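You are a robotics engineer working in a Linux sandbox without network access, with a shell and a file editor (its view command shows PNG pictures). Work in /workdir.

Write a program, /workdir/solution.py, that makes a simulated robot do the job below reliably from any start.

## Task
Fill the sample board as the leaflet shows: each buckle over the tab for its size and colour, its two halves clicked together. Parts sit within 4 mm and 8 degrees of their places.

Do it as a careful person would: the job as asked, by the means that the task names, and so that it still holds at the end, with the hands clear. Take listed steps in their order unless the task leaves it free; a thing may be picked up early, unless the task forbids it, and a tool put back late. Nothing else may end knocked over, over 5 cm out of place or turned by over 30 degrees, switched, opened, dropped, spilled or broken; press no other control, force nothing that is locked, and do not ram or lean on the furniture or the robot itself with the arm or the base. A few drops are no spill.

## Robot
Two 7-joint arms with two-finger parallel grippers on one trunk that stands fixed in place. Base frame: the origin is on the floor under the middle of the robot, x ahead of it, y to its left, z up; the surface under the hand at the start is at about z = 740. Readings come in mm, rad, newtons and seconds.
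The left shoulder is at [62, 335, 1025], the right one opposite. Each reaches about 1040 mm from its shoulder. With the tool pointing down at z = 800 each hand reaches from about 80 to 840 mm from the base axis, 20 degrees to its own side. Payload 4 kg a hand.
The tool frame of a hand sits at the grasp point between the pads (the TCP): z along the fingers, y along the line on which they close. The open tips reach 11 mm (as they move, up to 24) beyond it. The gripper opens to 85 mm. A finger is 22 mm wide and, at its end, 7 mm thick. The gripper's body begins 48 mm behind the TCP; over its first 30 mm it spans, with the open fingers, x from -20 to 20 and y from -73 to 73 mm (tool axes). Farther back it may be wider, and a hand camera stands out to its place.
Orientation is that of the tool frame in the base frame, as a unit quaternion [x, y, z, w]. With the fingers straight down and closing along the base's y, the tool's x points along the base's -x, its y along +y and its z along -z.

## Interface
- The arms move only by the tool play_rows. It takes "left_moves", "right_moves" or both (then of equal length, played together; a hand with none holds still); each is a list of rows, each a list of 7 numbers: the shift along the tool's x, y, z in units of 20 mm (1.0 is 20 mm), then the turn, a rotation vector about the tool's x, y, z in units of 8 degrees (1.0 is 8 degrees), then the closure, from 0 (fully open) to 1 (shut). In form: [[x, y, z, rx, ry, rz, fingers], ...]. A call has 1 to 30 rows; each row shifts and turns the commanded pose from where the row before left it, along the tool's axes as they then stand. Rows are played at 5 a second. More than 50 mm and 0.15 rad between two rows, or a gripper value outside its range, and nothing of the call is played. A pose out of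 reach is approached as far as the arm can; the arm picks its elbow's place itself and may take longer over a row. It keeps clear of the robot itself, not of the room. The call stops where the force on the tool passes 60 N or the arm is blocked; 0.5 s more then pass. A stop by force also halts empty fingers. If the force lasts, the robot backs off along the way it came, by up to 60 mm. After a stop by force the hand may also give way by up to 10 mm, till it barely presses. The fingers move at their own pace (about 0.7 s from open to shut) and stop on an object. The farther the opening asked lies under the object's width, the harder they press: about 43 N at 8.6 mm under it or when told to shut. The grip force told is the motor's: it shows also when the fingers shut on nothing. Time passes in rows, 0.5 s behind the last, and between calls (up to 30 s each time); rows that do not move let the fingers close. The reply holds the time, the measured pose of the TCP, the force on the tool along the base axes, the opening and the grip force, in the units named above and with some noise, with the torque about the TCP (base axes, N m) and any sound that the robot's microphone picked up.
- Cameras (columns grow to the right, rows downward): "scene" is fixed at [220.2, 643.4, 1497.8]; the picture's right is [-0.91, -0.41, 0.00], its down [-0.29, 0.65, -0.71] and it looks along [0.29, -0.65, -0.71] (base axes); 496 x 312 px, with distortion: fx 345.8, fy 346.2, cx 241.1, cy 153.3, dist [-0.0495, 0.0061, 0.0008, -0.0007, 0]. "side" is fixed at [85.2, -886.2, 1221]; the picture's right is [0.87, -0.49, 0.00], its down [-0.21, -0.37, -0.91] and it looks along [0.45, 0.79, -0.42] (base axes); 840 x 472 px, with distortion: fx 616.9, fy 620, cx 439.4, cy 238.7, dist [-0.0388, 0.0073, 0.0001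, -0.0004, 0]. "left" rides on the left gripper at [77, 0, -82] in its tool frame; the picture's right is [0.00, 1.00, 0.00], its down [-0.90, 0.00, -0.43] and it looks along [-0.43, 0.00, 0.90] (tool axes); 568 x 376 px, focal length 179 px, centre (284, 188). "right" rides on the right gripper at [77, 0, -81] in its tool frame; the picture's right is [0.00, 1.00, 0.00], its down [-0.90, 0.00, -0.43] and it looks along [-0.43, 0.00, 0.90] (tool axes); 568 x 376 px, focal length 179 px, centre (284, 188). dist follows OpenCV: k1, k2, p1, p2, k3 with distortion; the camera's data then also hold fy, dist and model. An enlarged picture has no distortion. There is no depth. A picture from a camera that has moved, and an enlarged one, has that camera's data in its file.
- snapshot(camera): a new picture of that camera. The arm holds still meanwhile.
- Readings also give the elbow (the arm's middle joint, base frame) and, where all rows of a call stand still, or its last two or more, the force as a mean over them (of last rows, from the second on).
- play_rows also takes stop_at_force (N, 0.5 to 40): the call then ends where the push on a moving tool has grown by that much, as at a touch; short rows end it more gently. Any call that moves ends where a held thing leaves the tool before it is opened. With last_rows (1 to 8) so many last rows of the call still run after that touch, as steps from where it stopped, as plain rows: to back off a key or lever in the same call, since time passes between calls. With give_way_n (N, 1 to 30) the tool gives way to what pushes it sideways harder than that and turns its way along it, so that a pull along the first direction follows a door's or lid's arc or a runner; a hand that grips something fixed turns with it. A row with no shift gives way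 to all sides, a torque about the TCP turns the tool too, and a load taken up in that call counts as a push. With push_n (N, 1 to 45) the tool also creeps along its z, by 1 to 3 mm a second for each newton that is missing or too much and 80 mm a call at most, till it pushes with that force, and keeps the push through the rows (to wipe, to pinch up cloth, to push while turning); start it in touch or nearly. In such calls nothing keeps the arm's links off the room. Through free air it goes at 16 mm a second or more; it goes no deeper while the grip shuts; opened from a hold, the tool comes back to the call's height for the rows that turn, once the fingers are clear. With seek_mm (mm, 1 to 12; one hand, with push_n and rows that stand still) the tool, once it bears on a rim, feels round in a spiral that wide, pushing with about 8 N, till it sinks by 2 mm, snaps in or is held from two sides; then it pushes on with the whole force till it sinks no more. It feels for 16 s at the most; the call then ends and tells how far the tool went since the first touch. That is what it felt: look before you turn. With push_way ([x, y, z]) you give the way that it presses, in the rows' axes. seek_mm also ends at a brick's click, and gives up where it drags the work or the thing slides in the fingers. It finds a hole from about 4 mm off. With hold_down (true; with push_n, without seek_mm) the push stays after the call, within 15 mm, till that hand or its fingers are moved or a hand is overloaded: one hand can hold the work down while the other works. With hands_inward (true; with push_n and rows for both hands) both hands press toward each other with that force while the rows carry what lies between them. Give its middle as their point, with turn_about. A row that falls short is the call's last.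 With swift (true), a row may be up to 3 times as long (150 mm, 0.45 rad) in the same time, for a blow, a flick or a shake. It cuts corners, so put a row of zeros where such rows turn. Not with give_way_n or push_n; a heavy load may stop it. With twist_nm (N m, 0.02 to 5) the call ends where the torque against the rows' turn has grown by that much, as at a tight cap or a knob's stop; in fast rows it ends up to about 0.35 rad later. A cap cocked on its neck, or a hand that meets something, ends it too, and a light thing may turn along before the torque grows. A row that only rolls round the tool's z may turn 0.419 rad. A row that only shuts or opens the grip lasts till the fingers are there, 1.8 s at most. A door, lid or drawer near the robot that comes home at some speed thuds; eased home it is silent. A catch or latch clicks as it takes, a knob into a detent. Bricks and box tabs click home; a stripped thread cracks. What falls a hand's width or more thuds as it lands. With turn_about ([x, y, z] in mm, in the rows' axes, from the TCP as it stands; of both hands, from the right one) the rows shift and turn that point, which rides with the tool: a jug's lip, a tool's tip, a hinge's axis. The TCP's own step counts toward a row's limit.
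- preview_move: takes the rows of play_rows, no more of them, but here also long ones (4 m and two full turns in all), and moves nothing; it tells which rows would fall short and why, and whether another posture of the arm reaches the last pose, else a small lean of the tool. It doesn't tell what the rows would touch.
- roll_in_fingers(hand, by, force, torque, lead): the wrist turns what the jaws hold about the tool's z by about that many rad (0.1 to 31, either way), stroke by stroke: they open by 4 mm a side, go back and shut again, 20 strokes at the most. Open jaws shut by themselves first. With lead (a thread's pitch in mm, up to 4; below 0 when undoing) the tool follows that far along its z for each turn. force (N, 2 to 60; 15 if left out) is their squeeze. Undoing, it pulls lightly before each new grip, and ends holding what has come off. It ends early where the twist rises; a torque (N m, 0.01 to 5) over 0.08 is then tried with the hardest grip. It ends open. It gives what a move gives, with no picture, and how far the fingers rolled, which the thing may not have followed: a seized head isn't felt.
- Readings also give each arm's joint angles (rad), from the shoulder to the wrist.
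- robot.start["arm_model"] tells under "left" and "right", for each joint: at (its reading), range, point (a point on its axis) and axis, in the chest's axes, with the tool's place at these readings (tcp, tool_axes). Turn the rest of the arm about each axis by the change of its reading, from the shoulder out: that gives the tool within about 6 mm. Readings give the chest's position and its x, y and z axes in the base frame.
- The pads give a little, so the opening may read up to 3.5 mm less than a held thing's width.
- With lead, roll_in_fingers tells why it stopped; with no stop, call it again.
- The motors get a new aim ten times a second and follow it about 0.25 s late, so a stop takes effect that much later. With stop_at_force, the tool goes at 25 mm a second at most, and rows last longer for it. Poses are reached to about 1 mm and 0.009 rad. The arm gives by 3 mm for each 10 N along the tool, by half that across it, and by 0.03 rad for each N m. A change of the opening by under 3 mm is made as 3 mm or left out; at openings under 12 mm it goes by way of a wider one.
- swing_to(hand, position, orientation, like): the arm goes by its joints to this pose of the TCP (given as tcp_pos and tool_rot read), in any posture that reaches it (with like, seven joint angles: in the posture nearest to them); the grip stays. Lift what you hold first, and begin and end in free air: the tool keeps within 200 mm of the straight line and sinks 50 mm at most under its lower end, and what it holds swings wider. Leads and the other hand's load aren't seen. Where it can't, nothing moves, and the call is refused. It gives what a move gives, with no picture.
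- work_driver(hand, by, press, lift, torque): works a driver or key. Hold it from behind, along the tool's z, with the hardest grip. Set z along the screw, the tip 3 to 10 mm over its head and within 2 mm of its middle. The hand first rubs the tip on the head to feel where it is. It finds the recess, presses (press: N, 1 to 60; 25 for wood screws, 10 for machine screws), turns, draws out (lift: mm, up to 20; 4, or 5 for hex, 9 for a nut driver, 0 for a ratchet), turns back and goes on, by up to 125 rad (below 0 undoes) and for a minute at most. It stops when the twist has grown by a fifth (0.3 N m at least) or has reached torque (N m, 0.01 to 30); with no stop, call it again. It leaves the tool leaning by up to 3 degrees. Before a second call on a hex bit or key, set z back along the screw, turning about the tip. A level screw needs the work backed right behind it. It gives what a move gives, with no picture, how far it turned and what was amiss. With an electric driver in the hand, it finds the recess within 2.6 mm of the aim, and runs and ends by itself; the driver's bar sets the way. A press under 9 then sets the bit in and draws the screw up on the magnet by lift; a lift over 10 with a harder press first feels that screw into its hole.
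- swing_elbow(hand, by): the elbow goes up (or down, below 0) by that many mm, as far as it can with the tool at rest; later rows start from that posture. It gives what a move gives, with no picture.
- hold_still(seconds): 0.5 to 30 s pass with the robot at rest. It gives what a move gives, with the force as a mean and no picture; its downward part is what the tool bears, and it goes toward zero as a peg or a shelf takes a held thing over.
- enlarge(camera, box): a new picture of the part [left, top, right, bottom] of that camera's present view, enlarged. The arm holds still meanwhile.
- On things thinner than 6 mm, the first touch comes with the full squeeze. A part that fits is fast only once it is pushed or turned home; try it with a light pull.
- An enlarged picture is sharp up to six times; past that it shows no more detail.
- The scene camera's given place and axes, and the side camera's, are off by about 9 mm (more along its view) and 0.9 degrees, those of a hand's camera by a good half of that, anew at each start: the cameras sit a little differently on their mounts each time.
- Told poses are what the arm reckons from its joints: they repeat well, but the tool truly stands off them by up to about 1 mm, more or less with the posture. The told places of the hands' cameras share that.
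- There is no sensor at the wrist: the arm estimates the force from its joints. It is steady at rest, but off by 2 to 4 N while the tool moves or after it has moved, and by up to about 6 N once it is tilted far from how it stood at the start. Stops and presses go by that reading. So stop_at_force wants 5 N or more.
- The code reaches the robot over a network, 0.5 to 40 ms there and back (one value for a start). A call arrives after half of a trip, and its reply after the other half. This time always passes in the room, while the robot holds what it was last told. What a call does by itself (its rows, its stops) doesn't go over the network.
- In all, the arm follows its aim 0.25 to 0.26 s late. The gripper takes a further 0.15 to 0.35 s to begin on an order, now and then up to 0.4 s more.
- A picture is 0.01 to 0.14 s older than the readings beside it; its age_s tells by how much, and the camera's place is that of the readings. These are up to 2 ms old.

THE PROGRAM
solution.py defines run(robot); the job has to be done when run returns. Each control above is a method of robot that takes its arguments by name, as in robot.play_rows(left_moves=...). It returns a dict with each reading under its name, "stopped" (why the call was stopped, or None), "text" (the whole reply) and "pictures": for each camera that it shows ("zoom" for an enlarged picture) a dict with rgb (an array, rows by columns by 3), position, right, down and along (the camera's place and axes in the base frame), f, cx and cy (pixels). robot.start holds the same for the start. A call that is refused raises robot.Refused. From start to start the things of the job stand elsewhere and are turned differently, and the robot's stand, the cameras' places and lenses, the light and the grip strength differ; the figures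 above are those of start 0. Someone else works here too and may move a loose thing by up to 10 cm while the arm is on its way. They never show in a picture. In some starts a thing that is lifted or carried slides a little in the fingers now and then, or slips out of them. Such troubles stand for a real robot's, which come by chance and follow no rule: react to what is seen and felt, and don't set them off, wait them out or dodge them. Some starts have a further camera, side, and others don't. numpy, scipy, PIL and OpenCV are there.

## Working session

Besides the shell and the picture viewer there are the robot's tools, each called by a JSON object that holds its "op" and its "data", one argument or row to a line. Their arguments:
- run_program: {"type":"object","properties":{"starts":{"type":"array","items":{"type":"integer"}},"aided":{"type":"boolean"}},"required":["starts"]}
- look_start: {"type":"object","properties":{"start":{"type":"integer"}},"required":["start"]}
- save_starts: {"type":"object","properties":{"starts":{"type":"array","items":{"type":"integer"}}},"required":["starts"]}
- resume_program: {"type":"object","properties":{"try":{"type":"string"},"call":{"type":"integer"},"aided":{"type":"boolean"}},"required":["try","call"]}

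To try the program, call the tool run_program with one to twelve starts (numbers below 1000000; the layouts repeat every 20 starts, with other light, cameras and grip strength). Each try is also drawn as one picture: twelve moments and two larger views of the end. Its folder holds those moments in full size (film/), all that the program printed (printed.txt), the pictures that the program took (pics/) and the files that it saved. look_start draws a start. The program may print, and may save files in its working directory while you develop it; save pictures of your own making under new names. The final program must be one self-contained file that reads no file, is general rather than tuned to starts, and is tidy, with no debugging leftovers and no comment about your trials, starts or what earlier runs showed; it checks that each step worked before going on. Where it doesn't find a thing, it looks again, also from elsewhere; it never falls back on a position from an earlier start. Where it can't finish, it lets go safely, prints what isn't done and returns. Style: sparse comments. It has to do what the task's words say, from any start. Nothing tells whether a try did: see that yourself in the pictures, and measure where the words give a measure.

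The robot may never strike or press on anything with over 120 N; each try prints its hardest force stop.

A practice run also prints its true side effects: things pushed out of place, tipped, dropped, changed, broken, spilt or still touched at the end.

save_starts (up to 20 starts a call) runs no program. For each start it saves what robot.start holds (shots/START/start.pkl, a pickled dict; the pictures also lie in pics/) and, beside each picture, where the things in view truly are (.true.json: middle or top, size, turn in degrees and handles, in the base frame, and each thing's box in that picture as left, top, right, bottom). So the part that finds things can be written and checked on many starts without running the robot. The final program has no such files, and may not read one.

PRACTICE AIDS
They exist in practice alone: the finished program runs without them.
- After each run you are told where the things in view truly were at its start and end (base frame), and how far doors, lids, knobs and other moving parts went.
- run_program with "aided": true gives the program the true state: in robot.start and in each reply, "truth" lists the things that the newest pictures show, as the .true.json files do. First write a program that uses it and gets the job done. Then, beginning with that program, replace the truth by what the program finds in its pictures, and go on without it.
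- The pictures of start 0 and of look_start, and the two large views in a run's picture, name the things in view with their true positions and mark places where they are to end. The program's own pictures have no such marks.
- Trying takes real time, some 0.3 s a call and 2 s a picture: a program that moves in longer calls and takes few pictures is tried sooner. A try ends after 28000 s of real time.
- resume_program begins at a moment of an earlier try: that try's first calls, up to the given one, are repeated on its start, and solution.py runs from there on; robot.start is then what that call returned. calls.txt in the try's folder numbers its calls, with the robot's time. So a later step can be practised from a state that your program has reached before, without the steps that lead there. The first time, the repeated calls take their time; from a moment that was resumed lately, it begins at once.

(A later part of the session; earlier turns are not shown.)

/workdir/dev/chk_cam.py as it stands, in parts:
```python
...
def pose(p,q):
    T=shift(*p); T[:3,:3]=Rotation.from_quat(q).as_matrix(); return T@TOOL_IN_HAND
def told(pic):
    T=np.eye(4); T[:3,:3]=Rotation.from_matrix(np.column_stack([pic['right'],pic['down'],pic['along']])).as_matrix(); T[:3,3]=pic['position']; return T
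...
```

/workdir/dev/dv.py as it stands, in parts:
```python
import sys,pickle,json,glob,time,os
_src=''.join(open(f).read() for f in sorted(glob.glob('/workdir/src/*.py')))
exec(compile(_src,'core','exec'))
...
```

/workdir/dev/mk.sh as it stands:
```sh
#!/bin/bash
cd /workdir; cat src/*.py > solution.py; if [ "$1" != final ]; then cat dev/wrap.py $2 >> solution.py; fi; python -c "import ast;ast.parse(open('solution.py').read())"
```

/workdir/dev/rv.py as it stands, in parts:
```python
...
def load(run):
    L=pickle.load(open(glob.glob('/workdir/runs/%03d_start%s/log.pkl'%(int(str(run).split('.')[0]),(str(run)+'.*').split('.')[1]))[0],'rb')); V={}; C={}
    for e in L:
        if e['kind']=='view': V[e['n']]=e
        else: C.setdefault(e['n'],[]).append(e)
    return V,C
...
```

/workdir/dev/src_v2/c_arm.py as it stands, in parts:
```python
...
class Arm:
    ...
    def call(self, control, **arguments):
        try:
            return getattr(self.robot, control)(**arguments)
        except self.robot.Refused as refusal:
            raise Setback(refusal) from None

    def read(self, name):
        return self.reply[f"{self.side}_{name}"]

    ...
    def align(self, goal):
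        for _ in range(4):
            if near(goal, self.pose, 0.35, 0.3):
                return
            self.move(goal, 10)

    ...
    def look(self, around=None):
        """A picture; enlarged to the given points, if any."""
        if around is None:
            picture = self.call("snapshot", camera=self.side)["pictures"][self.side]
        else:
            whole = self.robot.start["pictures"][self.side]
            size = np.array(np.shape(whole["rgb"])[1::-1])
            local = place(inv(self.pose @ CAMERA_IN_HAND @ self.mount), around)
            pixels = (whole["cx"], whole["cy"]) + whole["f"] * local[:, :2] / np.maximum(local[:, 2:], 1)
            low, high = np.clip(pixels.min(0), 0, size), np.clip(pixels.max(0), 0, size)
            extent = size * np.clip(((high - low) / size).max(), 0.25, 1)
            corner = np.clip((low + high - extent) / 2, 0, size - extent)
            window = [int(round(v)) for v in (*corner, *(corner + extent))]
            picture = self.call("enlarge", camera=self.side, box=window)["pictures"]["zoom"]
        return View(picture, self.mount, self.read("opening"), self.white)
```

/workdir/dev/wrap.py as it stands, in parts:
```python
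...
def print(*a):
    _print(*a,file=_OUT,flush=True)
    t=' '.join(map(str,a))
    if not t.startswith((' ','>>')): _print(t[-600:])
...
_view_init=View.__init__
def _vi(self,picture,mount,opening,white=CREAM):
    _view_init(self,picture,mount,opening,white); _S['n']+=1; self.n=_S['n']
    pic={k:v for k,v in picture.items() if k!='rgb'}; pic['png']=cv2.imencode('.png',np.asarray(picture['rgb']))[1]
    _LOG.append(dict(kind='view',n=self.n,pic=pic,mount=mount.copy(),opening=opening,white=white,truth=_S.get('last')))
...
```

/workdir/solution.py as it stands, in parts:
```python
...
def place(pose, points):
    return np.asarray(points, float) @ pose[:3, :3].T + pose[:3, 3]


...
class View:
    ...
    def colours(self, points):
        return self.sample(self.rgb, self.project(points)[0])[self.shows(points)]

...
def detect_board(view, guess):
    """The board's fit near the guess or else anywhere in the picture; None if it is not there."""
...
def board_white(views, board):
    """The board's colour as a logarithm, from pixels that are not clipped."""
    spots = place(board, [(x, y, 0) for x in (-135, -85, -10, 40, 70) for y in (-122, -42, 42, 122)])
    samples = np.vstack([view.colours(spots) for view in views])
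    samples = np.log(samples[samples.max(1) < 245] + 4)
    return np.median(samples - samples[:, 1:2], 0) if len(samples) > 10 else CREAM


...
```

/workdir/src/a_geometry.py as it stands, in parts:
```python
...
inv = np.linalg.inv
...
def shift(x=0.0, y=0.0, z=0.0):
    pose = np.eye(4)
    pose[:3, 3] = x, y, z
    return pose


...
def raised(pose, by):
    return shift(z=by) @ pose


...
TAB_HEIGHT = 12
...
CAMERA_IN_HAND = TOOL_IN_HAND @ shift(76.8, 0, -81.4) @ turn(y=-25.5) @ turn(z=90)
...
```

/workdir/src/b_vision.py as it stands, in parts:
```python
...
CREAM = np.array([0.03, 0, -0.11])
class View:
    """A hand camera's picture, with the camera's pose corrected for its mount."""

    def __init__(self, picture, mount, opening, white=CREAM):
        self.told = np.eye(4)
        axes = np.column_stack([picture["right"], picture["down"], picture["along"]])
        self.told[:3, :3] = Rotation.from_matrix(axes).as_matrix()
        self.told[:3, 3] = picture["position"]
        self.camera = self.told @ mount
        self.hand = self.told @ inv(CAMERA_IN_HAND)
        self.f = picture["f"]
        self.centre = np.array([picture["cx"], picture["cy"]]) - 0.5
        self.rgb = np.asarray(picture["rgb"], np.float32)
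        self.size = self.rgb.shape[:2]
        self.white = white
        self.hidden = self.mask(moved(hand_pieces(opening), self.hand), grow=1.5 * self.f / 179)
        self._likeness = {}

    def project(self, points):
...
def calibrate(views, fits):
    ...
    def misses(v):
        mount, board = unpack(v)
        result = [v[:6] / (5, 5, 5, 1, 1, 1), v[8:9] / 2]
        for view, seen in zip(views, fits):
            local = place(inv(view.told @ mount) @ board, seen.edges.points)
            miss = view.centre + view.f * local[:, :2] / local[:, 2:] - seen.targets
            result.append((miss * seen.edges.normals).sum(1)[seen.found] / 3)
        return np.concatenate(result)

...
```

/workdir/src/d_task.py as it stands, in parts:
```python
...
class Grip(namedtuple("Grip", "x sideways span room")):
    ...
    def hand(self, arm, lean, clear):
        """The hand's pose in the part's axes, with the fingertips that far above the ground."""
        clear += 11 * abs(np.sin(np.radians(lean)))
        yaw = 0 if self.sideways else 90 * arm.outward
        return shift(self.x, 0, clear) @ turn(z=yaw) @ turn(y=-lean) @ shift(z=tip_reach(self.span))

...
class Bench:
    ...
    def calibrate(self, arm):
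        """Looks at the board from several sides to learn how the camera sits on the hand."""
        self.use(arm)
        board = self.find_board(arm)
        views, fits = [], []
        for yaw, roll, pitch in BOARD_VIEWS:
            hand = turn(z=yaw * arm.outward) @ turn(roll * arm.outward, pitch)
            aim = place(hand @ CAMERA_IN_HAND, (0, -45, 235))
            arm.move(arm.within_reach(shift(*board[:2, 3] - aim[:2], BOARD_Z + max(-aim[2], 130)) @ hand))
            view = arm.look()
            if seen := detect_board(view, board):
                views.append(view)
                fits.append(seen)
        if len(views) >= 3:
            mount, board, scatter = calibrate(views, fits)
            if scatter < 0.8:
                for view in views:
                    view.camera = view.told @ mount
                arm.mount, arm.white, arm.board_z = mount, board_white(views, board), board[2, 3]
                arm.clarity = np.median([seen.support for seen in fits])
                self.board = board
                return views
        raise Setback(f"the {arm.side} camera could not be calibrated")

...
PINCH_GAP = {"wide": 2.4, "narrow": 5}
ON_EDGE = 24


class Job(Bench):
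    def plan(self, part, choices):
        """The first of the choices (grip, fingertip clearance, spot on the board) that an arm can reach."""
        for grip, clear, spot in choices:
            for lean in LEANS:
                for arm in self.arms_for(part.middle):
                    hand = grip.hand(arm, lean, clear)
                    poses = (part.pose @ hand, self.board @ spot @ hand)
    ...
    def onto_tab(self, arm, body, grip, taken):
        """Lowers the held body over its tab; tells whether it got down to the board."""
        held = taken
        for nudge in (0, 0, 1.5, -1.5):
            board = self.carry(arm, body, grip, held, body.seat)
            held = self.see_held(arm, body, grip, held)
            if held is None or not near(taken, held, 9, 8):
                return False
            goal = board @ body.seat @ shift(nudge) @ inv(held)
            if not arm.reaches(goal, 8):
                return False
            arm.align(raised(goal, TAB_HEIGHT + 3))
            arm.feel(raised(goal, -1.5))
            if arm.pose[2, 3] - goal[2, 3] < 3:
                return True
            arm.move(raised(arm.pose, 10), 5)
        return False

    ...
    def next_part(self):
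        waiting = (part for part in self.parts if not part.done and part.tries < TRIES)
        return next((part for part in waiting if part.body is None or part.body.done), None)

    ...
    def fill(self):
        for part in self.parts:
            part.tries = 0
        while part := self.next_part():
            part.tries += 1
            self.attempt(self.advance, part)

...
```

```bash
cd /workdir && for f in runs/01[568]*/trace.txt; do echo -n "$(grep -c '>> \(bring\|slide_in\|pinch\|lay_flat\)' $f) "; done; echo; cp -r src dev/src_v3; ls src; python - <<'EOF'
import glob
def sub(old,new):
    hits=[f for f in glob.glob('/workdir/src/*.py') if old in open(f).read()]
    assert len(hits)==1,(old,hits)
    s=open(hits[0]).read(); assert s.count(old)==1,old
    open(hits[0],'w').write(s.replace(old,new))
sub('''    """A hand camera's picture, with the camera's pose corrected for its mount."""

    def __init__(self, picture, mount, opening, white=CREAM):
        self.told = np.eye(4)
        axes = np.column_stack([picture["right"], picture["down"], picture["along"]])
        self.told[:3, :3] = Rotation.from_matrix(axes).as_matrix()
        self.told[:3, 3] = picture["position"]
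        self.camera = self.told @ mount
        self.hand = self.told @ inv(CAMERA_IN_HAND)
''','''    """A hand camera's picture; the camera's place follows from the TCP and the error of its mount."""

    def __init__(self, picture, tcp, mount, opening, white):
        axes = np.column_stack([picture["right"], picture["down"], picture["along"]])
        self.hand = shift(*tcp)
        self.hand[:3, :3] = Rotation.from_matrix(axes).as_matrix() @ CAMERA_IN_HAND[:3, :3].T
        self.nominal = self.hand @ CAMERA_IN_HAND
        self.camera = self.nominal @ mount
''')
sub("inv(view.told @ mount)","inv(view.nominal @ mount)")
sub("view.camera = view.told @ mount","view.camera = view.nominal @ mount")
sub("v[:6] / (5, 5, 5, 1, 1, 1)","v[:6] / (5, 5, 8, 1, 1, 1)")
sub('''            picture = self.call("snapshot", camera=self.side)["pictures"][self.side]
''','''            self.reply = self.call("snapshot", camera=self.side)
''')
sub('''            picture = self.call("enlarge", camera=self.side, box=window)["pictures"]["zoom"]
        return View(picture, self.mount, self.read("opening"), self.white)
''','''            self.reply = self.call("enlarge", camera=self.side, box=window)
        picture = self.reply["pictures"][self.side if around is None else "zoom"]
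        return View(picture, self.read("tcp_pos"), self.mount, self.read("opening"), self.white)
''')
sub("arm.align(raised(goal, TAB_HEIGHT + 3))","arm.align(raised(goal, TAB_HEIGHT + 5))")
sub("if arm.pose[2, 3] - goal[2, 3] < 3:\n                return True","if arm.pose[2, 3] - goal[2, 3] < TAB_HEIGHT / 2:\n                return True")
sub('''ON_EDGE = 24


class Job(Bench):
''','''ON_EDGE = 24
STEPS = 120


class Job(Bench):
    def __init__(self, robot):
        super().__init__(robot)
        self.steps_left = STEPS

''')
sub('''        while part := self.next_part():
            part.tries += 1
''','''        while self.steps_left and (part := self.next_part()):
            self.steps_left -= 1
            part.tries += 1
''')
s=open('/workdir/dev/wrap.py').read()
s=s.replace("def _vi(self,picture,mount,opening,white=CREAM):\n    _view_init(self,picture,mount,opening,white)","def _vi(self,picture,tcp,mount,opening,white):\n    _view_init(self,picture,tcp,mount,opening,white)")
open('/workdir/dev/wrap.py','w').write(s)
EOF
grep -n "told" src/*.py; cat > dev/exp7.py <<'EOF'


# ---- guard against long runs
class _Quit(BaseException): pass
_play=Arm.play
def _pl2(self,rows,**o):
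    if _S.get('calls',0)>1500: raise _Quit()
    return _play(self,rows,**o)
Arm.play=_pl2
_run2=run
def run(robot):
    try: _run2(robot)
    except _Quit: print('QUIT'); _pk.dump(_LOG,open('log.pkl','wb'))
EOF
dev/mk.sh dev dev/exp7.py
```

```text
61 53 44 50 66 57 44 51 61 54 64 49 32 29 37 31 34 
a_geometry.py
b_vision.py
c_arm.py
d_task.py
```

{"op": "run_program", "data": {
  "starts": [212,28,216],
  "aided": true
}}

```text
start 212: the program ran to its end; ended at 18 s after 3 calls; force stops 0; side effects: none; picture: runs/022_start212/film.png
truly, at the start (base frame, mm): wide black buckle body middle [655.0, 407.0, 755.0], turned -96.0 degrees; wide red buckle body middle [566.0, 499.0, 755.0], turned -96.0 degrees; wide teal buckle body middle [550.0, 335.0, 755.0], turned -96.0 degrees; narrow black buckle body middle [554.0, 417.0, 754.0], turned -96.0 degrees; narrow red buckle body middle [644.0, 326.0, 754.0], turned -96.0 degrees; narrow teal buckle body middle [660.0, 489.0, 754.0], turned -96.0 degrees; wide black buckle clip middle [522.0, -247.0, 755.0], turned -89.0 degrees; wide red buckle clip middle [622.0, -82.0, 755.0], turned -89.0 degrees; wide teal buckle clip middle [623.0, -164.0, 755.0], turned -89.0 degrees; narrow black buckle clip middle [620.0, -246.0, 754.0], turned -89.0 degrees; narrow red buckle clip middle [517.0, -165.0, 754.0], turned -89.0 degrees; narrow teal buckle clip middle [516.0, -83.0, 754.0], turned -89.0 degrees; buckle clip board middle [572.0, -164.0, 744.0], turned -89.0 degrees; buckle body board middle [604.0, 413.0, 744.0], turned -96.0 degrees; buckle sample board middle [615.0, 120.0, 751.0], turned -90.0 degrees; leaflet middle [918.0, 15.0, 873.0], turned -91.0 degrees
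truly, at the end (base frame, mm): wide black buckle body middle [655.0, 407.0, 755.0], turned -96.0 degrees; wide red buckle body middle [566.0, 499.0, 755.0], turned -96.0 degrees; wide teal buckle body middle [550.0, 335.0, 755.0], turned -96.0 degrees; narrow black buckle body middle [554.0, 417.0, 754.0], turned -96.0 degrees; narrow red buckle body middle [644.0, 326.0, 754.0], turned -96.0 degrees; narrow teal buckle body middle [660.0, 489.0, 754.0], turned -96.0 degrees; wide black buckle clip middle [522.0, -247.0, 755.0], turned -89.0 degrees; wide red buckle clip middle [622.0, -82.0, 755.0], turned -89.0 degrees; wide teal buckle clip middle [623.0, -164.0, 755.0], turned -89.0 degrees; narrow black buckle clip middle [620.0, -246.0, 754.0], turned -89.0 degrees; narrow red buckle clip middle [517.0, -165.0, 754.0], turned -89.0 degrees; narrow teal buckle clip middle [516.0, -83.0, 754.0], turned -89.0 degrees; buckle clip board middle [572.0, -164.0, 744.0], turned -89.0 degrees; buckle sample board middle [615.0, 120.0, 751.0], turned -90.0 degrees; buckle body board middle [604.0, 413.0, 744.0], turned -96.0 degrees
ing=OPEN)
    ~~~~~~~~^^^^^^^^^^^^^^^^^^^^^^^^
  File "solution.py", line 634, in move
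    stopped = self.play(self.rows_to(goal, step))
                        ~~~~~~~~~~~~^^^^^^^^^^^^
  File "solution.py", line 624, in rows_to
    for pose, angle in ((self.pose, self.yaw), (goal, yaw)))
                         ^^^^^^^^^
  File "solution.py", line 584, in pose
    tool = shift(*self.read("tcp_pos"))
                  ~~~~~~~~~^^^^^^^^^^^
  File "solution.py", line 580, in read
    return self.reply[f"{self.side}_{name}"]
           ~~~~~~~~~~^^^^^^^^^^^^^^^^^^^^^^^
KeyError: 'right_tcp_pos'

END sim 18 real 9 pictures 0 calls 3

start 28: the program ran to its end; ended at 4 s after 3 calls; force stops 0; side effects: none; picture: runs/022_start28/film.png
truly, at the start (base frame, mm): wide black buckle body middle [453.0, 371.0, 755.0], turned -90.0 degrees; wide red buckle body middle [355.0, 453.0, 755.0], turned -90.0 degrees; wide teal buckle body middle [355.0, 289.0, 755.0], turned -90.0 degrees; narrow black buckle body middle [352.0, 371.0, 754.0], turned -90.0 degrees; narrow red buckle body middle [450.0, 289.0, 754.0], turned -90.0 degrees; narrow teal buckle body middle [449.0, 453.0, 754.0], turned -90.0 degrees; wide black buckle clip middle [343.0, -291.0, 755.0], turned -94.0 degrees; wide red buckle clip middle [455.0, -134.0, 755.0], turned -94.0 degrees; wide teal buckle clip middle [450.0, -216.0, 755.0], turned -94.0 degrees; narrow black buckle clip middle [441.0, -298.0, 754.0], turned -94.0 degrees; narrow red buckle clip middle [345.0, -209.0, 754.0], turned -94.0 degrees; narrow teal buckle clip middle [350.0, -128.0, 754.0], turned -94.0 degrees; buckle body board middle [401.0, 371.0, 744.0], turned -90.0 degrees; buckle sample board middle [415.0, 70.0, 751.0], turned -90.0 degrees; leaflet middle [718.0, 111.0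, 873.0], turned -84.0 degrees; buckle clip board middle [400.0, -213.0, 744.0], turned -94.0 degrees
truly, at the end (base frame, mm): wide black buckle body middle [453.0, 371.0, 755.0], turned -90.0 degrees; wide red buckle body middle [355.0, 453.0, 755.0], turned -90.0 degrees; wide teal buckle body middle [355.0, 289.0, 755.0], turned -90.0 degrees; narrow black buckle body middle [352.0, 371.0, 754.0], turned -90.0 degrees; narrow red buckle body middle [450.0, 289.0, 754.0], turned -90.0 degrees; narrow teal buckle body middle [449.0, 453.0, 754.0], turned -90.0 degrees; wide black buckle clip middle [343.0, -291.0, 755.0], turned -94.0 degrees; wide red buckle clip middle [455.0, -134.0, 755.0], turned -94.0 degrees; wide teal buckle clip middle [450.0, -216.0, 755.0], turned -94.0 degrees; narrow black buckle clip middle [441.0, -298.0, 754.0], turned -94.0 degrees; narrow red buckle clip middle [345.0, -209.0, 754.0], turned -94.0 degrees; narrow teal buckle clip middle [350.0, -128.0, 754.0], turned -94.0 degrees; buckle body board middle [401.0, 371.0, 744.0], turned -90.0 degrees; buckle sample board middle [415.0, 70.0, 751.0], turned -90.0 degrees; buckle clip board middle [400.0, -213.0, 744.0], turned -94.0 degrees; leaflet middle [718.0, 111.0, 873.0], turned -84.0 degrees
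ing=OPEN)
    ~~~~~~~~^^^^^^^^^^^^^^^^^^^^^^^^
  File "solution.py", line 634, in move
    stopped = self.play(self.rows_to(goal, step))
                        ~~~~~~~~~~~~^^^^^^^^^^^^
  File "solution.py", line 624, in rows_to
    for pose, angle in ((self.pose, self.yaw), (goal, yaw)))
                         ^^^^^^^^^
  File "solution.py", line 584, in pose
    tool = shift(*self.read("tcp_pos"))
                  ~~~~~~~~~^^^^^^^^^^^
  File "solution.py", line 580, in read
    return self.reply[f"{self.side}_{name}"]
           ~~~~~~~~~~^^^^^^^^^^^^^^^^^^^^^^^
KeyError: 'right_tcp_pos'

END sim 4 real 3 pictures 0 calls 3

start 216: the program ran to its end; ended at 22 s after 4 calls; force stops 0; side effects: none; picture: runs/022_start216/film.png
truly, at the start (base frame, mm): wide black buckle body middle [447.0, 205.0, 755.0], turned -90.0 degrees; wide red buckle body middle [349.0, 287.0, 755.0], turned -90.0 degrees; wide teal buckle body middle [349.0, 123.0, 755.0], turned -90.0 degrees; narrow black buckle body middle [345.0, 205.0, 754.0], turned -90.0 degrees; narrow red buckle body middle [443.0, 123.0, 754.0], turned -90.0 degrees; narrow teal buckle body middle [443.0, 287.0, 754.0], turned -90.0 degrees; wide black buckle clip middle [291.0, -443.0, 755.0], turned -91.0 degrees; wide red buckle clip middle [397.0, -281.0, 755.0], turned -91.0 degrees; wide teal buckle clip middle [395.0, -363.0, 755.0], turned -91.0 degrees; narrow black buckle clip middle [390.0, -445.0, 754.0], turned -91.0 degrees; narrow red buckle clip middle [289.0, -361.0, 754.0], turned -91.0 degrees; narrow teal buckle clip middle [291.0, -279.0, 754.0], turned -91.0 degrees; buckle body board middle [395.0, 205.0, 744.0], turned -90.0 degrees; buckle clip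 board middle [344.0, -362.0, 744.0], turned -91.0 degrees; buckle sample board middle [415.0, -80.0, 751.0], turned -90.0 degrees; lining middle [776.0, 288.0, 759.0], its own corners [[747.0, 348.0, 741.0], [673.0, 227.0, 752.0], [860.0, 283.0, 741.0], [782.0, 406.0, 741.0]], 30% lying open
truly, at the end (base frame, mm): wide black buckle body middle [447.0, 205.0, 755.0], turned -90.0 degrees; wide red buckle body middle [349.0, 287.0, 755.0], turned -90.0 degrees; wide teal buckle body middle [349.0, 123.0, 755.0], turned -90.0 degrees; narrow black buckle body middle [345.0, 205.0, 754.0], turned -90.0 degrees; narrow red buckle body middle [443.0, 123.0, 754.0], turned -90.0 degrees; narrow teal buckle body middle [443.0, 287.0, 754.0], turned -90.0 degrees; wide black buckle clip middle [291.0, -443.0, 755.0], turned -91.0 degrees; wide red buckle clip middle [397.0, -281.0, 755.0], turned -91.0 degrees; wide teal buckle clip middle [395.0, -363.0, 755.0], turned -91.0 degrees; narrow black buckle clip middle [390.0, -445.0, 754.0], turned -91.0 degrees; narrow red buckle clip middle [289.0, -361.0, 754.0], turned -91.0 degrees; narrow teal buckle clip middle [291.0, -279.0, 754.0], turned -91.0 degrees; buckle sample board middle [415.0, -80.0, 751.0], turned -90.0 degrees; buckle body board middle [395.0, 205.0, 744.0], turned -90.0 degrees; leaflet middle [765.0, -179.0, 873.0], turned -83.0 degrees; buckle clip board middle [344.0, -362.0, 744.0], turned -91.0 degrees
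ing=OPEN)
    ~~~~~~~~^^^^^^^^^^^^^^^^^^^^^^^^
  File "solution.py", line 634, in move
    stopped = self.play(self.rows_to(goal, step))
                        ~~~~~~~~~~~~^^^^^^^^^^^^
  File "solution.py", line 624, in rows_to
    for pose, angle in ((self.pose, self.yaw), (goal, yaw)))
                         ^^^^^^^^^
  File "solution.py", line 584, in pose
    tool = shift(*self.read("tcp_pos"))
                  ~~~~~~~~~^^^^^^^^^^^
  File "solution.py", line 580, in read
    return self.reply[f"{self.side}_{name}"]
           ~~~~~~~~~~^^^^^^^^^^^^^^^^^^^^^^^
KeyError: 'right_tcp_pos'

END sim 22 real 11 pictures 0 calls 4
```

```bash
cd /workdir && python - <<'EOF'
f='/workdir/src/c_arm.py'; s=open(f).read()
s=s.replace('''            self.reply = self.call("snapshot", camera=self.side)
''','''            picture = self.call("snapshot", camera=self.side)["pictures"][self.side]
''').replace('''            self.reply = self.call("enlarge", camera=self.side, box=window)
        picture = self.reply["pictures"][self.side if around is None else "zoom"]
''','''            picture = self.call("enlarge", camera=self.side, box=window)["pictures"]["zoom"]
''')
open(f,'w').write(s)
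EOF
diff -r dev/src_v3 src; dev/mk.sh dev dev/exp7.py
```

```text
diff -r dev/src_v3/b_vision.py src/b_vision.py
7c7
<     """A hand camera's picture, with the camera's pose corrected for its mount."""
---
>     """A hand camera's picture; the camera's place follows from the TCP and the error of its mount."""
9,10c9
<     def __init__(self, picture, mount, opening, white=CREAM):
<         self.told = np.eye(4)
---
>     def __init__(self, picture, tcp, mount, opening, white):
12,15c11,14
<         self.told[:3, :3] = Rotation.from_matrix(axes).as_matrix()
<         self.told[:3, 3] = picture["position"]
<         self.camera = self.told @ mount
<         self.hand = self.told @ inv(CAMERA_IN_HAND)
---
>         self.hand = shift(*tcp)
>         self.hand[:3, :3] = Rotation.from_matrix(axes).as_matrix() @ CAMERA_IN_HAND[:3, :3].T
>         self.nominal = self.hand @ CAMERA_IN_HAND
>         self.camera = self.nominal @ mount
275c274
<         result = [v[:6] / (5, 5, 5, 1, 1, 1), v[8:9] / 2]
---
>         result = [v[:6] / (5, 5, 8, 1, 1, 1), v[8:9] / 2]
277c276
<             local = place(inv(view.told @ mount) @ board, seen.edges.points)
---
>             local = place(inv(view.nominal @ mount) @ board, seen.edges.points)
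diff -r dev/src_v3/c_arm.py src/c_arm.py
139c139
<         return View(picture, self.mount, self.read("opening"), self.white)
---
>         return View(picture, self.read("tcp_pos"), self.mount, self.read("opening"), self.white)
diff -r dev/src_v3/d_task.py src/d_task.py
139c139
<                     view.camera = view.told @ mount
---
>                     view.camera = view.nominal @ mount
294a295
> STEPS = 120
297a299,302
>     def __init__(self, robot):
>         super().__init__(robot)
>         self.steps_left = STEPS
> 
399c404
<             arm.align(raised(goal, TAB_HEIGHT + 3))
---
>             arm.align(raised(goal, TAB_HEIGHT + 5))
401c406
<             if arm.pose[2, 3] - goal[2, 3] < 3:
---
>             if arm.pose[2, 3] - goal[2, 3] < TAB_HEIGHT / 2:
590c595,596
<         while part := self.next_part():
---
>         while self.steps_left and (part := self.next_part()):
>             self.steps_left -= 1
```

{"op": "run_program", "data": {
  "starts": [212,28,216],
  "aided": true
}}

```text
start 212: the program ran to its end; ended at 784 s after 474 calls; force stops 0; side effects: none; picture: runs/023_start212/film.png
truly, at the start (base frame, mm): wide black buckle body middle [655.0, 407.0, 755.0], turned -96.0 degrees; wide red buckle body middle [566.0, 499.0, 755.0], turned -96.0 degrees; wide teal buckle body middle [550.0, 335.0, 755.0], turned -96.0 degrees; narrow black buckle body middle [554.0, 417.0, 754.0], turned -96.0 degrees; narrow red buckle body middle [644.0, 326.0, 754.0], turned -96.0 degrees; narrow teal buckle body middle [660.0, 489.0, 754.0], turned -96.0 degrees; wide black buckle clip middle [522.0, -247.0, 755.0], turned -89.0 degrees; wide red buckle clip middle [622.0, -82.0, 755.0], turned -89.0 degrees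; wide teal buckle clip middle [623.0, -164.0, 755.0], turned -89.0 degrees; narrow black buckle clip middle [620.0, -246.0, 754.0], turned -89.0 degrees; narrow red buckle clip middle [517.0, -165.0, 754.0], turned -89.0 degrees; narrow teal buckle clip middle [516.0, -83.0, 754.0], turned -89.0 degrees; buckle clip board middle [572.0, -164.0, 744.0], turned -89.0 degrees; buckle body board middle [604.0, 413.0, 744.0], turned -96.0 degrees; buckle sample board middle [615.0, 120.0, 751.0], turned -90.0 degrees; leaflet middle [918.0, 15.0, 873.0], turned -91.0 degrees
truly, at the end (base frame, mm): wide black buckle body middle [697.0, 204.0, 758.0], turned -90.0 degrees; wide red buckle body middle [697.0, 120.0, 757.0], turned -89.0 degrees; wide teal buckle body middle [697.0, 37.0, 757.0], turned -90.0 degrees; narrow black buckle body middle [563.0, 203.0, 756.0], turned -90.0 degrees; narrow red buckle body middle [563.0, 120.0, 756.0], turned -90.0 degrees; narrow teal buckle body middle [563.0, 37.0, 756.0], turned -90.0 degrees; wide black buckle clip middle [673.0, 204.0, 758.0], turned -90.0 degrees; wide red buckle clip middle [673.0, 120.0, 757.0], turned -89.0 degrees; wide teal buckle clip middle [673.0, 37.0, 757.0], turned -90.0 degrees; narrow black buckle clip middle [540.0, 203.0, 756.0], turned -90.0 degrees; narrow red buckle clip middle [540.0, 120.0, 756.0], turned -90.0 degrees; narrow teal buckle clip middle [540.0, 37.0, 756.0], turned -90.0 degrees; buckle body board middle [604.0, 413.0, 744.0], turned -96.0 degrees; buckle clip board middle [572.0, -164.0, 744.0], turned -89.0 degrees
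All six buckles are on their tabs and closed.
END sim 784 real 664 pictures 109 calls 474

start 28: the program ran to its end; ended at 737 s after 476 calls; force stops 0; side effects: none; picture: runs/023_start28/film.png
truly, at the start (base frame, mm): wide black buckle body middle [453.0, 371.0, 755.0], turned -90.0 degrees; wide red buckle body middle [355.0, 453.0, 755.0], turned -90.0 degrees; wide teal buckle body middle [355.0, 289.0, 755.0], turned -90.0 degrees; narrow black buckle body middle [352.0, 371.0, 754.0], turned -90.0 degrees; narrow red buckle body middle [450.0, 289.0, 754.0], turned -90.0 degrees; narrow teal buckle body middle [449.0, 453.0, 754.0], turned -90.0 degrees; wide black buckle clip middle [343.0, -291.0, 755.0], turned -94.0 degrees; wide red buckle clip middle [455.0, -134.0, 755.0], turned -94.0 degrees; wide teal buckle clip middle [450.0, -216.0, 755.0], turned -94.0 degrees; narrow black buckle clip middle [441.0, -298.0, 754.0], turned -94.0 degrees; narrow red buckle clip middle [345.0, -209.0, 754.0], turned -94.0 degrees; narrow teal buckle clip middle [350.0, -128.0, 754.0], turned -94.0 degrees; buckle body board middle [401.0, 371.0, 744.0], turned -90.0 degrees; buckle sample board middle [415.0, 70.0, 751.0], turned -90.0 degrees; leaflet middle [718.0, 111.0, 873.0], turned -84.0 degrees; buckle clip board middle [400.0, -213.0, 744.0], turned -94.0 degrees
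truly, at the end (base frame, mm): wide black buckle body middle [497.0, 153.0, 757.0], turned -90.0 degrees; wide red buckle body middle [497.0, 70.0, 757.0], turned -90.0 degrees; wide teal buckle body middle [496.0, -13.0, 758.0], turned -90.0 degrees; narrow black buckle body middle [364.0, 153.0, 756.0], turned -90.0 degrees; narrow red buckle body middle [363.0, 70.0, 756.0], turned -90.0 degrees; narrow teal buckle body middle [362.0, -13.0, 756.0], turned -89.0 degrees; wide black buckle clip middle [473.0, 153.0, 757.0], turned -90.0 degrees; wide red buckle clip middle [473.0, 70.0, 757.0], turned -90.0 degrees; wide teal buckle clip middle [473.0, -13.0, 758.0], turned -90.0 degrees; narrow black buckle clip middle [340.0, 153.0, 756.0], turned -90.0 degrees; narrow red buckle clip middle [340.0, 70.0, 756.0], turned -90.0 degrees; narrow teal buckle clip middle [339.0, -13.0, 756.0], turned -89.0 degrees; buckle body board middle [401.0, 371.0, 744.0], turned -90.0 degrees; teal cord lock barrel middle [560.0, -595.0, 764.0], turned -90.0 degrees; buckle clip board middle [400.0, -213.0, 744.0], turned -94.0 degrees; red cord lock barrel middle [620.0, -595.0, 764.0], turned -90.0 degrees
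All six buckles are on their tabs and closed.
END sim 738 real 618 pictures 111 calls 476

start 216: the program ran to its end; ended at 820 s after 516 calls; force stops 0; side effects: none; picture: runs/023_start216/film.png
truly, at the start (base frame, mm): wide black buckle body middle [447.0, 205.0, 755.0], turned -90.0 degrees; wide red buckle body middle [349.0, 287.0, 755.0], turned -90.0 degrees; wide teal buckle body middle [349.0, 123.0, 755.0], turned -90.0 degrees; narrow black buckle body middle [345.0, 205.0, 754.0], turned -90.0 degrees; narrow red buckle body middle [443.0, 123.0, 754.0], turned -90.0 degrees; narrow teal buckle body middle [443.0, 287.0, 754.0], turned -90.0 degrees; wide black buckle clip middle [291.0, -443.0, 755.0], turned -91.0 degrees; wide red buckle clip middle [397.0, -281.0, 755.0], turned -91.0 degrees; wide teal buckle clip middle [395.0, -363.0, 755.0], turned -91.0 degrees; narrow black buckle clip middle [390.0, -445.0, 754.0], turned -91.0 degrees; narrow red buckle clip middle [289.0, -361.0, 754.0], turned -91.0 degrees; narrow teal buckle clip middle [291.0, -279.0, 754.0], turned -91.0 degrees; buckle body board middle [395.0, 205.0, 744.0], turned -90.0 degrees; buckle clip board middle [344.0, -362.0, 744.0], turned -91.0 degrees; buckle sample board middle [415.0, -80.0, 751.0], turned -90.0 degrees; lining middle [776.0, 288.0, 759.0], its own corners [[747.0, 348.0, 741.0], [673.0, 227.0, 752.0], [860.0, 283.0, 741.0], [782.0, 406.0, 741.0]], 30% lying open
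truly, at the end (base frame, mm): wide black buckle body middle [496.0, 3.0, 757.0], turned -89.0 degrees; wide red buckle body middle [497.0, -81.0, 758.0], turned -90.0 degrees; wide teal buckle body middle [497.0, -162.0, 757.0], turned -90.0 degrees; narrow black buckle body middle [363.0, 3.0, 756.0], turned -90.0 degrees; narrow red buckle body middle [363.0, -79.0, 756.0], turned -90.0 degrees; narrow teal buckle body middle [363.0, -163.0, 756.0], turned -89.0 degrees; wide black buckle clip middle [472.0, 3.0, 757.0], turned -89.0 degrees; wide red buckle clip middle [473.0, -80.0, 758.0], turned -90.0 degrees; wide teal buckle clip middle [474.0, -162.0, 757.0], turned -90.0 degrees; narrow black buckle clip middle [339.0, 4.0, 756.0], turned -90.0 degrees; narrow red buckle clip middle [340.0, -79.0, 756.0], turned -90.0 degrees; narrow teal buckle clip middle [340.0, -163.0, 756.0], turned -89.0 degrees; buckle clip board middle [344.0, -362.0, 744.0], turned -91.0 degrees; buckle body board middle [395.0, 205.0, 744.0], turned -90.0 degrees; teal cord lock barrel middle [560.0, -745.0, 764.0], turned -90.0 degrees
Trying again: stopped in row 21 (left hand): the held thing left the tool; the commanded pose is now the measured one
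All six buckles are on their tabs and closed.
END sim 820 real 684 pictures 118 calls 516
```

{"op": "save_starts", "data": {
  "starts": [320,321,322,323,324,325,326,327,328,329,330,331,332,333,334,335,336,337,338,339]
}}

```text
shots/320: start.pkl, pics/000_scene.true.json, pics/000_right.true.json, pics/000_left.true.json, pics/000_side.true.json
shots/321: start.pkl, pics/000_scene.true.json, pics/000_right.true.json, pics/000_left.true.json, pics/000_side.true.json
shots/322: start.pkl, pics/000_scene.true.json, pics/000_right.true.json, pics/000_left.true.json, pics/000_side.true.json
shots/323: start.pkl, pics/000_scene.true.json, pics/000_right.true.json, pics/000_left.true.json, pics/000_side.true.json
shots/324: start.pkl, pics/000_scene.true.json, pics/000_right.true.json, pics/000_left.true.json, pics/000_side.true.json
shots/325: start.pkl, pics/000_scene.true.json, pics/000_right.true.json, pics/000_left.true.json, pics/000_side.true.json
shots/326: start.pkl, pics/000_scene.true.json, pics/000_right.true.json, pics/000_left.true.json, pics/000_side.true.json
shots/327: start.pkl, pics/000_scene.true.json, pics/000_right.true.json, pics/000_left.true.json, pics/000_side.true.json
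shots/328: start.pkl, pics/000_scene.true.json, pics/000_right.true.json, pics/000_left.true.json, pics/000_side.true.json
shots/329: start.pkl, pics/000_scene.true.json, pics/000_right.true.json, pics/000_left.true.json, pics/000_side.true.json
shots/330: start.pkl, pics/000_scene.true.json, pics/000_right.true.json, pics/000_left.true.json, pics/000_side.true.json
shots/331: start.pkl, pics/000_scene.true.json, pics/000_right.true.json, pics/000_left.true.json, pics/000_side.true.json
shots/332: start.pkl, pics/000_scene.true.json, pics/000_right.true.json, pics/000_left.true.json, pics/000_side.true.json
shots/333: start.pkl, pics/000_scene.true.json, pics/000_right.true.json, pics/000_left.true.json, pics/000_side.true.json
shots/334: start.pkl, pics/000_scene.true.json, pics/000_right.true.json, pics/000_left.true.json, pics/000_side.true.json
shots/335: start.pkl, pics/000_scene.true.json, pics/000_right.true.json, pics/000_left.true.json, pics/000_side.true.json
shots/336: start.pkl, pics/000_scene.true.json, pics/000_right.true.json, pics/000_left.true.json, pics/000_side.true.json
shots/337: start.pkl, pics/000_scene.true.json, pics/000_right.true.json, pics/000_left.true.json, pics/000_side.true.json
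shots/338: start.pkl, pics/000_scene.true.json, pics/000_right.true.json, pics/000_left.true.json, pics/000_side.true.json
shots/339: start.pkl, pics/000_scene.true.json, pics/000_right.true.json, pics/000_left.true.json, pics/000_side.true.json
```

{"op": "save_starts", "data": {
  "starts": [340,341,342,343,344,345,346,347,348,349,350,351,352,353,354,355,356,357,358,359]
}}

```text
shots/340: start.pkl, pics/000_scene.true.json, pics/000_right.true.json, pics/000_left.true.json, pics/000_side.true.json
shots/341: start.pkl, pics/000_scene.true.json, pics/000_right.true.json, pics/000_left.true.json, pics/000_side.true.json
shots/342: start.pkl, pics/000_scene.true.json, pics/000_right.true.json, pics/000_left.true.json, pics/000_side.true.json
shots/343: start.pkl, pics/000_scene.true.json, pics/000_right.true.json, pics/000_left.true.json, pics/000_side.true.json
shots/344: start.pkl, pics/000_scene.true.json, pics/000_right.true.json, pics/000_left.true.json, pics/000_side.true.json
shots/345: start.pkl, pics/000_scene.true.json, pics/000_right.true.json, pics/000_left.true.json, pics/000_side.true.json
shots/346: start.pkl, pics/000_scene.true.json, pics/000_right.true.json, pics/000_left.true.json, pics/000_side.true.json
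shots/347: start.pkl, pics/000_scene.true.json, pics/000_right.true.json, pics/000_left.true.json, pics/000_side.true.json
shots/348: start.pkl, pics/000_scene.true.json, pics/000_right.true.json, pics/000_left.true.json, pics/000_side.true.json
shots/349: start.pkl, pics/000_scene.true.json, pics/000_right.true.json, pics/000_left.true.json, pics/000_side.true.json
shots/350: start.pkl, pics/000_scene.true.json, pics/000_right.true.json, pics/000_left.true.json, pics/000_side.true.json
shots/351: start.pkl, pics/000_scene.true.json, pics/000_right.true.json, pics/000_left.true.json, pics/000_side.true.json
shots/352: start.pkl, pics/000_scene.true.json, pics/000_right.true.json, pics/000_left.true.json, pics/000_side.true.json
shots/353: start.pkl, pics/000_scene.true.json, pics/000_right.true.json, pics/000_left.true.json, pics/000_side.true.json
shots/354: start.pkl, pics/000_scene.true.json, pics/000_right.true.json, pics/000_left.true.json, pics/000_side.true.json
shots/355: start.pkl, pics/000_scene.true.json, pics/000_right.true.json, pics/000_left.true.json, pics/000_side.true.json
shots/356: start.pkl, pics/000_scene.true.json, pics/000_right.true.json, pics/000_left.true.json, pics/000_side.true.json
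shots/357: start.pkl, pics/000_scene.true.json, pics/000_right.true.json, pics/000_left.true.json, pics/000_side.true.json
shots/358: start.pkl, pics/000_scene.true.json, pics/000_right.true.json, pics/000_left.true.json, pics/000_side.true.json
shots/359: start.pkl, pics/000_scene.true.json, pics/000_right.true.json, pics/000_left.true.json, pics/000_side.true.json
```

{"op": "save_starts", "data": {
  "starts": [360,361,362,363,364,365,366,367,368,369,370,371,372,373,374,375,376,377,378,379]
}}

```text
shots/360: start.pkl, pics/000_scene.true.json, pics/000_right.true.json, pics/000_left.true.json, pics/000_side.true.json
shots/361: start.pkl, pics/000_scene.true.json, pics/000_right.true.json, pics/000_left.true.json, pics/000_side.true.json
shots/362: start.pkl, pics/000_scene.true.json, pics/000_right.true.json, pics/000_left.true.json, pics/000_side.true.json
shots/363: start.pkl, pics/000_scene.true.json, pics/000_right.true.json, pics/000_left.true.json, pics/000_side.true.json
shots/364: start.pkl, pics/000_scene.true.json, pics/000_right.true.json, pics/000_left.true.json, pics/000_side.true.json
shots/365: start.pkl, pics/000_scene.true.json, pics/000_right.true.json, pics/000_left.true.json, pics/000_side.true.json
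shots/366: start.pkl, pics/000_scene.true.json, pics/000_right.true.json, pics/000_left.true.json, pics/000_side.true.json
shots/367: start.pkl, pics/000_scene.true.json, pics/000_right.true.json, pics/000_left.true.json, pics/000_side.true.json
shots/368: start.pkl, pics/000_scene.true.json, pics/000_right.true.json, pics/000_left.true.json, pics/000_side.true.json
shots/369: start.pkl, pics/000_scene.true.json, pics/000_right.true.json, pics/000_left.true.json, pics/000_side.true.json
shots/370: start.pkl, pics/000_scene.true.json, pics/000_right.true.json, pics/000_left.true.json, pics/000_side.true.json
shots/371: start.pkl, pics/000_scene.true.json, pics/000_right.true.json, pics/000_left.true.json, pics/000_side.true.json
shots/372: start.pkl, pics/000_scene.true.json, pics/000_right.true.json, pics/000_left.true.json, pics/000_side.true.json
shots/373: start.pkl, pics/000_scene.true.json, pics/000_right.true.json, pics/000_left.true.json, pics/000_side.true.json
shots/374: start.pkl, pics/000_scene.true.json, pics/000_right.true.json, pics/000_left.true.json, pics/000_side.true.json
shots/375: start.pkl, pics/000_scene.true.json, pics/000_right.true.json, pics/000_left.true.json, pics/000_side.true.json
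shots/376: start.pkl, pics/000_scene.true.json, pics/000_right.true.json, pics/000_left.true.json, pics/000_side.true.json
shots/377: start.pkl, pics/000_scene.true.json, pics/000_right.true.json, pics/000_left.true.json, pics/000_side.true.json
shots/378: start.pkl, pics/000_scene.true.json, pics/000_right.true.json, pics/000_left.true.json, pics/000_side.true.json
shots/379: start.pkl, pics/000_scene.true.json, pics/000_right.true.json, pics/000_left.true.json, pics/000_side.true.json
```

{"op": "save_starts", "data": {
  "starts": [380,381,382,383,384,385,386,387,388,389,390,391,392,393,394,395,396,397,398,399]
}}

```text
shots/380: start.pkl, pics/000_scene.true.json, pics/000_right.true.json, pics/000_left.true.json, pics/000_side.true.json
shots/381: start.pkl, pics/000_scene.true.json, pics/000_right.true.json, pics/000_left.true.json, pics/000_side.true.json
shots/382: start.pkl, pics/000_scene.true.json, pics/000_right.true.json, pics/000_left.true.json, pics/000_side.true.json
shots/383: start.pkl, pics/000_scene.true.json, pics/000_right.true.json, pics/000_left.true.json, pics/000_side.true.json
shots/384: start.pkl, pics/000_scene.true.json, pics/000_right.true.json, pics/000_left.true.json, pics/000_side.true.json
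shots/385: start.pkl, pics/000_scene.true.json, pics/000_right.true.json, pics/000_left.true.json, pics/000_side.true.json
shots/386: start.pkl, pics/000_scene.true.json, pics/000_right.true.json, pics/000_left.true.json, pics/000_side.true.json
shots/387: start.pkl, pics/000_scene.true.json, pics/000_right.true.json, pics/000_left.true.json, pics/000_side.true.json
shots/388: start.pkl, pics/000_scene.true.json, pics/000_right.true.json, pics/000_left.true.json, pics/000_side.true.json
shots/389: start.pkl, pics/000_scene.true.json, pics/000_right.true.json, pics/000_left.true.json, pics/000_side.true.json
shots/390: start.pkl, pics/000_scene.true.json, pics/000_right.true.json, pics/000_left.true.json, pics/000_side.true.json
shots/391: start.pkl, pics/000_scene.true.json, pics/000_right.true.json, pics/000_left.true.json, pics/000_side.true.json
shots/392: start.pkl, pics/000_scene.true.json, pics/000_right.true.json, pics/000_left.true.json, pics/000_side.true.json
shots/393: start.pkl, pics/000_scene.true.json, pics/000_right.true.json, pics/000_left.true.json, pics/000_side.true.json
shots/394: start.pkl, pics/000_scene.true.json, pics/000_right.true.json, pics/000_left.true.json, pics/000_side.true.json
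shots/395: start.pkl, pics/000_scene.true.json, pics/000_right.true.json, pics/000_left.true.json, pics/000_side.true.json
shots/396: start.pkl, pics/000_scene.true.json, pics/000_right.true.json, pics/000_left.true.json, pics/000_side.true.json
shots/397: start.pkl, pics/000_scene.true.json, pics/000_right.true.json, pics/000_left.true.json, pics/000_side.true.json
shots/398: start.pkl, pics/000_scene.true.json, pics/000_right.true.json, pics/000_left.true.json, pics/000_side.true.json
shots/399: start.pkl, pics/000_scene.true.json, pics/000_right.true.json, pics/000_left.true.json, pics/000_side.true.json
```

```bash
cd /workdir && dev/mk.sh final && cat > dev/extremes.py <<'EOF'
import sys,pickle,glob,json,numpy as np,cv2
sys.path.insert(0,'/workdir')
from solution import *
np.set_printoptions(precision=2,suppress=True,linewidth=200)
rows=[];names=[]
cols='ahead bright a b sharp noise support dz f w'.split()
for f in sorted(glob.glob('shots/*/start.pkl'),key=lambda f:int(f.split('/')[1])):
    s=pickle.load(open(f,'rb')); n=int(f.split('/')[1])
    for side in('left','right'):
        pic=s['pictures'][side]
        v=View(pic,s[side+'_tcp_pos'],np.eye(4),85,CREAM)
        ahead=place(inv(v.nominal),pic['position'])[2]
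        seen=detect_board(v,None)
        g=v.rgb.mean(2)
        noise=np.median(abs(g-cv2.GaussianBlur(g,(0,0),1)))
        grad=np.hypot(*np.gradient(cv2.GaussianBlur(g,(0,0),.5))); g2=np.hypot(*np.gradient(cv2.GaussianBlur(g,(0,0),2)))
        sharp=np.percentile(grad,99)/np.percentile(g2,99)
        if seen:
            w=board_white([v],seen.pose); spots=place(seen.pose,[(x,y,0) for x in(-135,-85,-10,40,70) for y in(-122,-42,42,122)])
            rows.append([ahead,np.median(v.colours(spots)),w[0],w[2],sharp,noise,seen.support,seen.pose[2,3]-750,pic['f'],v.size[1]])
        else: rows.append([ahead,np.nan,np.nan,np.nan,sharp,noise,np.nan,np.nan,pic['f'],v.size[1]])
        names.append('%d%s'%(n,side[0]))
rows=np.array(rows); print(len(rows),'no board',np.isnan(rows[:,1]).sum())
for k,c in enumerate(cols):
    ok=np.where(~np.isnan(rows[:,k]))[0]; o=ok[np.argsort(rows[ok,k])]
    print(c,'med %.2f'%np.nanmedian(rows[:,k]),'| low',' '.join('%s:%.2f'%(names[i],rows[i,k]) for i in o[:5]),'| high',' '.join('%s:%.2f'%(names[i],rows[i,k]) for i in o[::-1][:5]))
J=np.array([[*pickle.load(open(f,'rb'))[s+'_joint angles']] for f in sorted(glob.glob('shots/*/start.pkl')) for s in('left','right')]); print(J.min(0),J.max(0))
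P=np.array([[*(s:=pickle.load(open(f,'rb')))['left_tcp_pos'],*s['right_tcp_pos'],*s['chest position']] for f in sorted(glob.glob('shots/*/start.pkl'))]); print(P.min(0),P.max(0))
EOF
time python dev/extremes.py
```

```text
320 no board 1
ahead med 0.09 | low 53r:-1.04 9r:-1.00 377r:-0.95 342r:-0.92 332r:-0.92 | high 330l:4.20 381l:3.13 370l:3.10 28r:3.07 49l:1.64
bright med 213.72 | low 45r:162.77 16l:168.60 16r:170.56 313r:172.26 369l:174.23 | high 387r:254.87 348l:254.87 27l:254.76 349l:254.73 311l:254.64
a med 0.03 | low 300r:-0.17 342l:-0.06 350l:-0.04 337l:-0.03 394l:-0.02 | high 344l:0.14 28r:0.10 39r:0.10 354r:0.10 341r:0.10
b med -0.11 | low 344l:-0.19 320l:-0.19 341r:-0.18 320r:-0.18 13r:-0.18 | high 300r:0.04 27r:-0.02 18l:-0.03 57r:-0.03 350r:-0.03
sharp med 2.33 | low 362r:1.71 57r:1.75 331r:1.75 59l:1.76 21l:1.77 | high 308r:2.97 6l:2.97 11l:2.95 385l:2.95 374l:2.94
noise med 0.92 | low 303l:0.51 1r:0.51 362r:0.51 321r:0.52 349r:0.52 | high 343r:1.74 387l:1.70 19r:1.68 309r:1.68 305r:1.67
support med 0.99 | low 53r:0.92 370r:0.93 28r:0.94 317r:0.94 362l:0.94 | high 0l:1.00 6l:1.00 5l:1.00 397l:1.00 8r:1.00
dz med 0.10 | low 370l:-14.13 39r:-13.19 330l:-12.21 55l:-11.65 391l:-11.32 | high 371l:15.84 370r:15.21 387l:13.56 399r:11.91 23r:11.67
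f med 179.00 | low 0l:179.00 0r:179.00 1l:179.00 1r:179.00 2l:179.00 | high 399r:179.00 399l:179.00 398r:179.00 398l:179.00 397r:179.00
w med 568.00 | low 0l:568.00 0r:568.00 1l:568.00 1r:568.00 2l:568.00 | high 399r:568.00 399l:568.00 398r:568.00 398l:568.00 397r:568.00
[-0.92 -0.78 -1.64  0.78 -0.68  1.21 -2.87] [2.29 0.91 1.45 1.67 0.89 1.69 2.96]
[ 373.7   14.2  977.2  373.4 -447.3  977.1   -0.2   -0.3 1024.6] [ 574.8  403.5 1085.6  568.5  -44.9 1086.1    0.2    0.3 1025.1]
real	2m3.993s
user	1m56.042s
sys	0m1.963s
```

```bash
cd /workdir && dev/mk.sh dev dev/exp7.py
```

```text
(no output)
```

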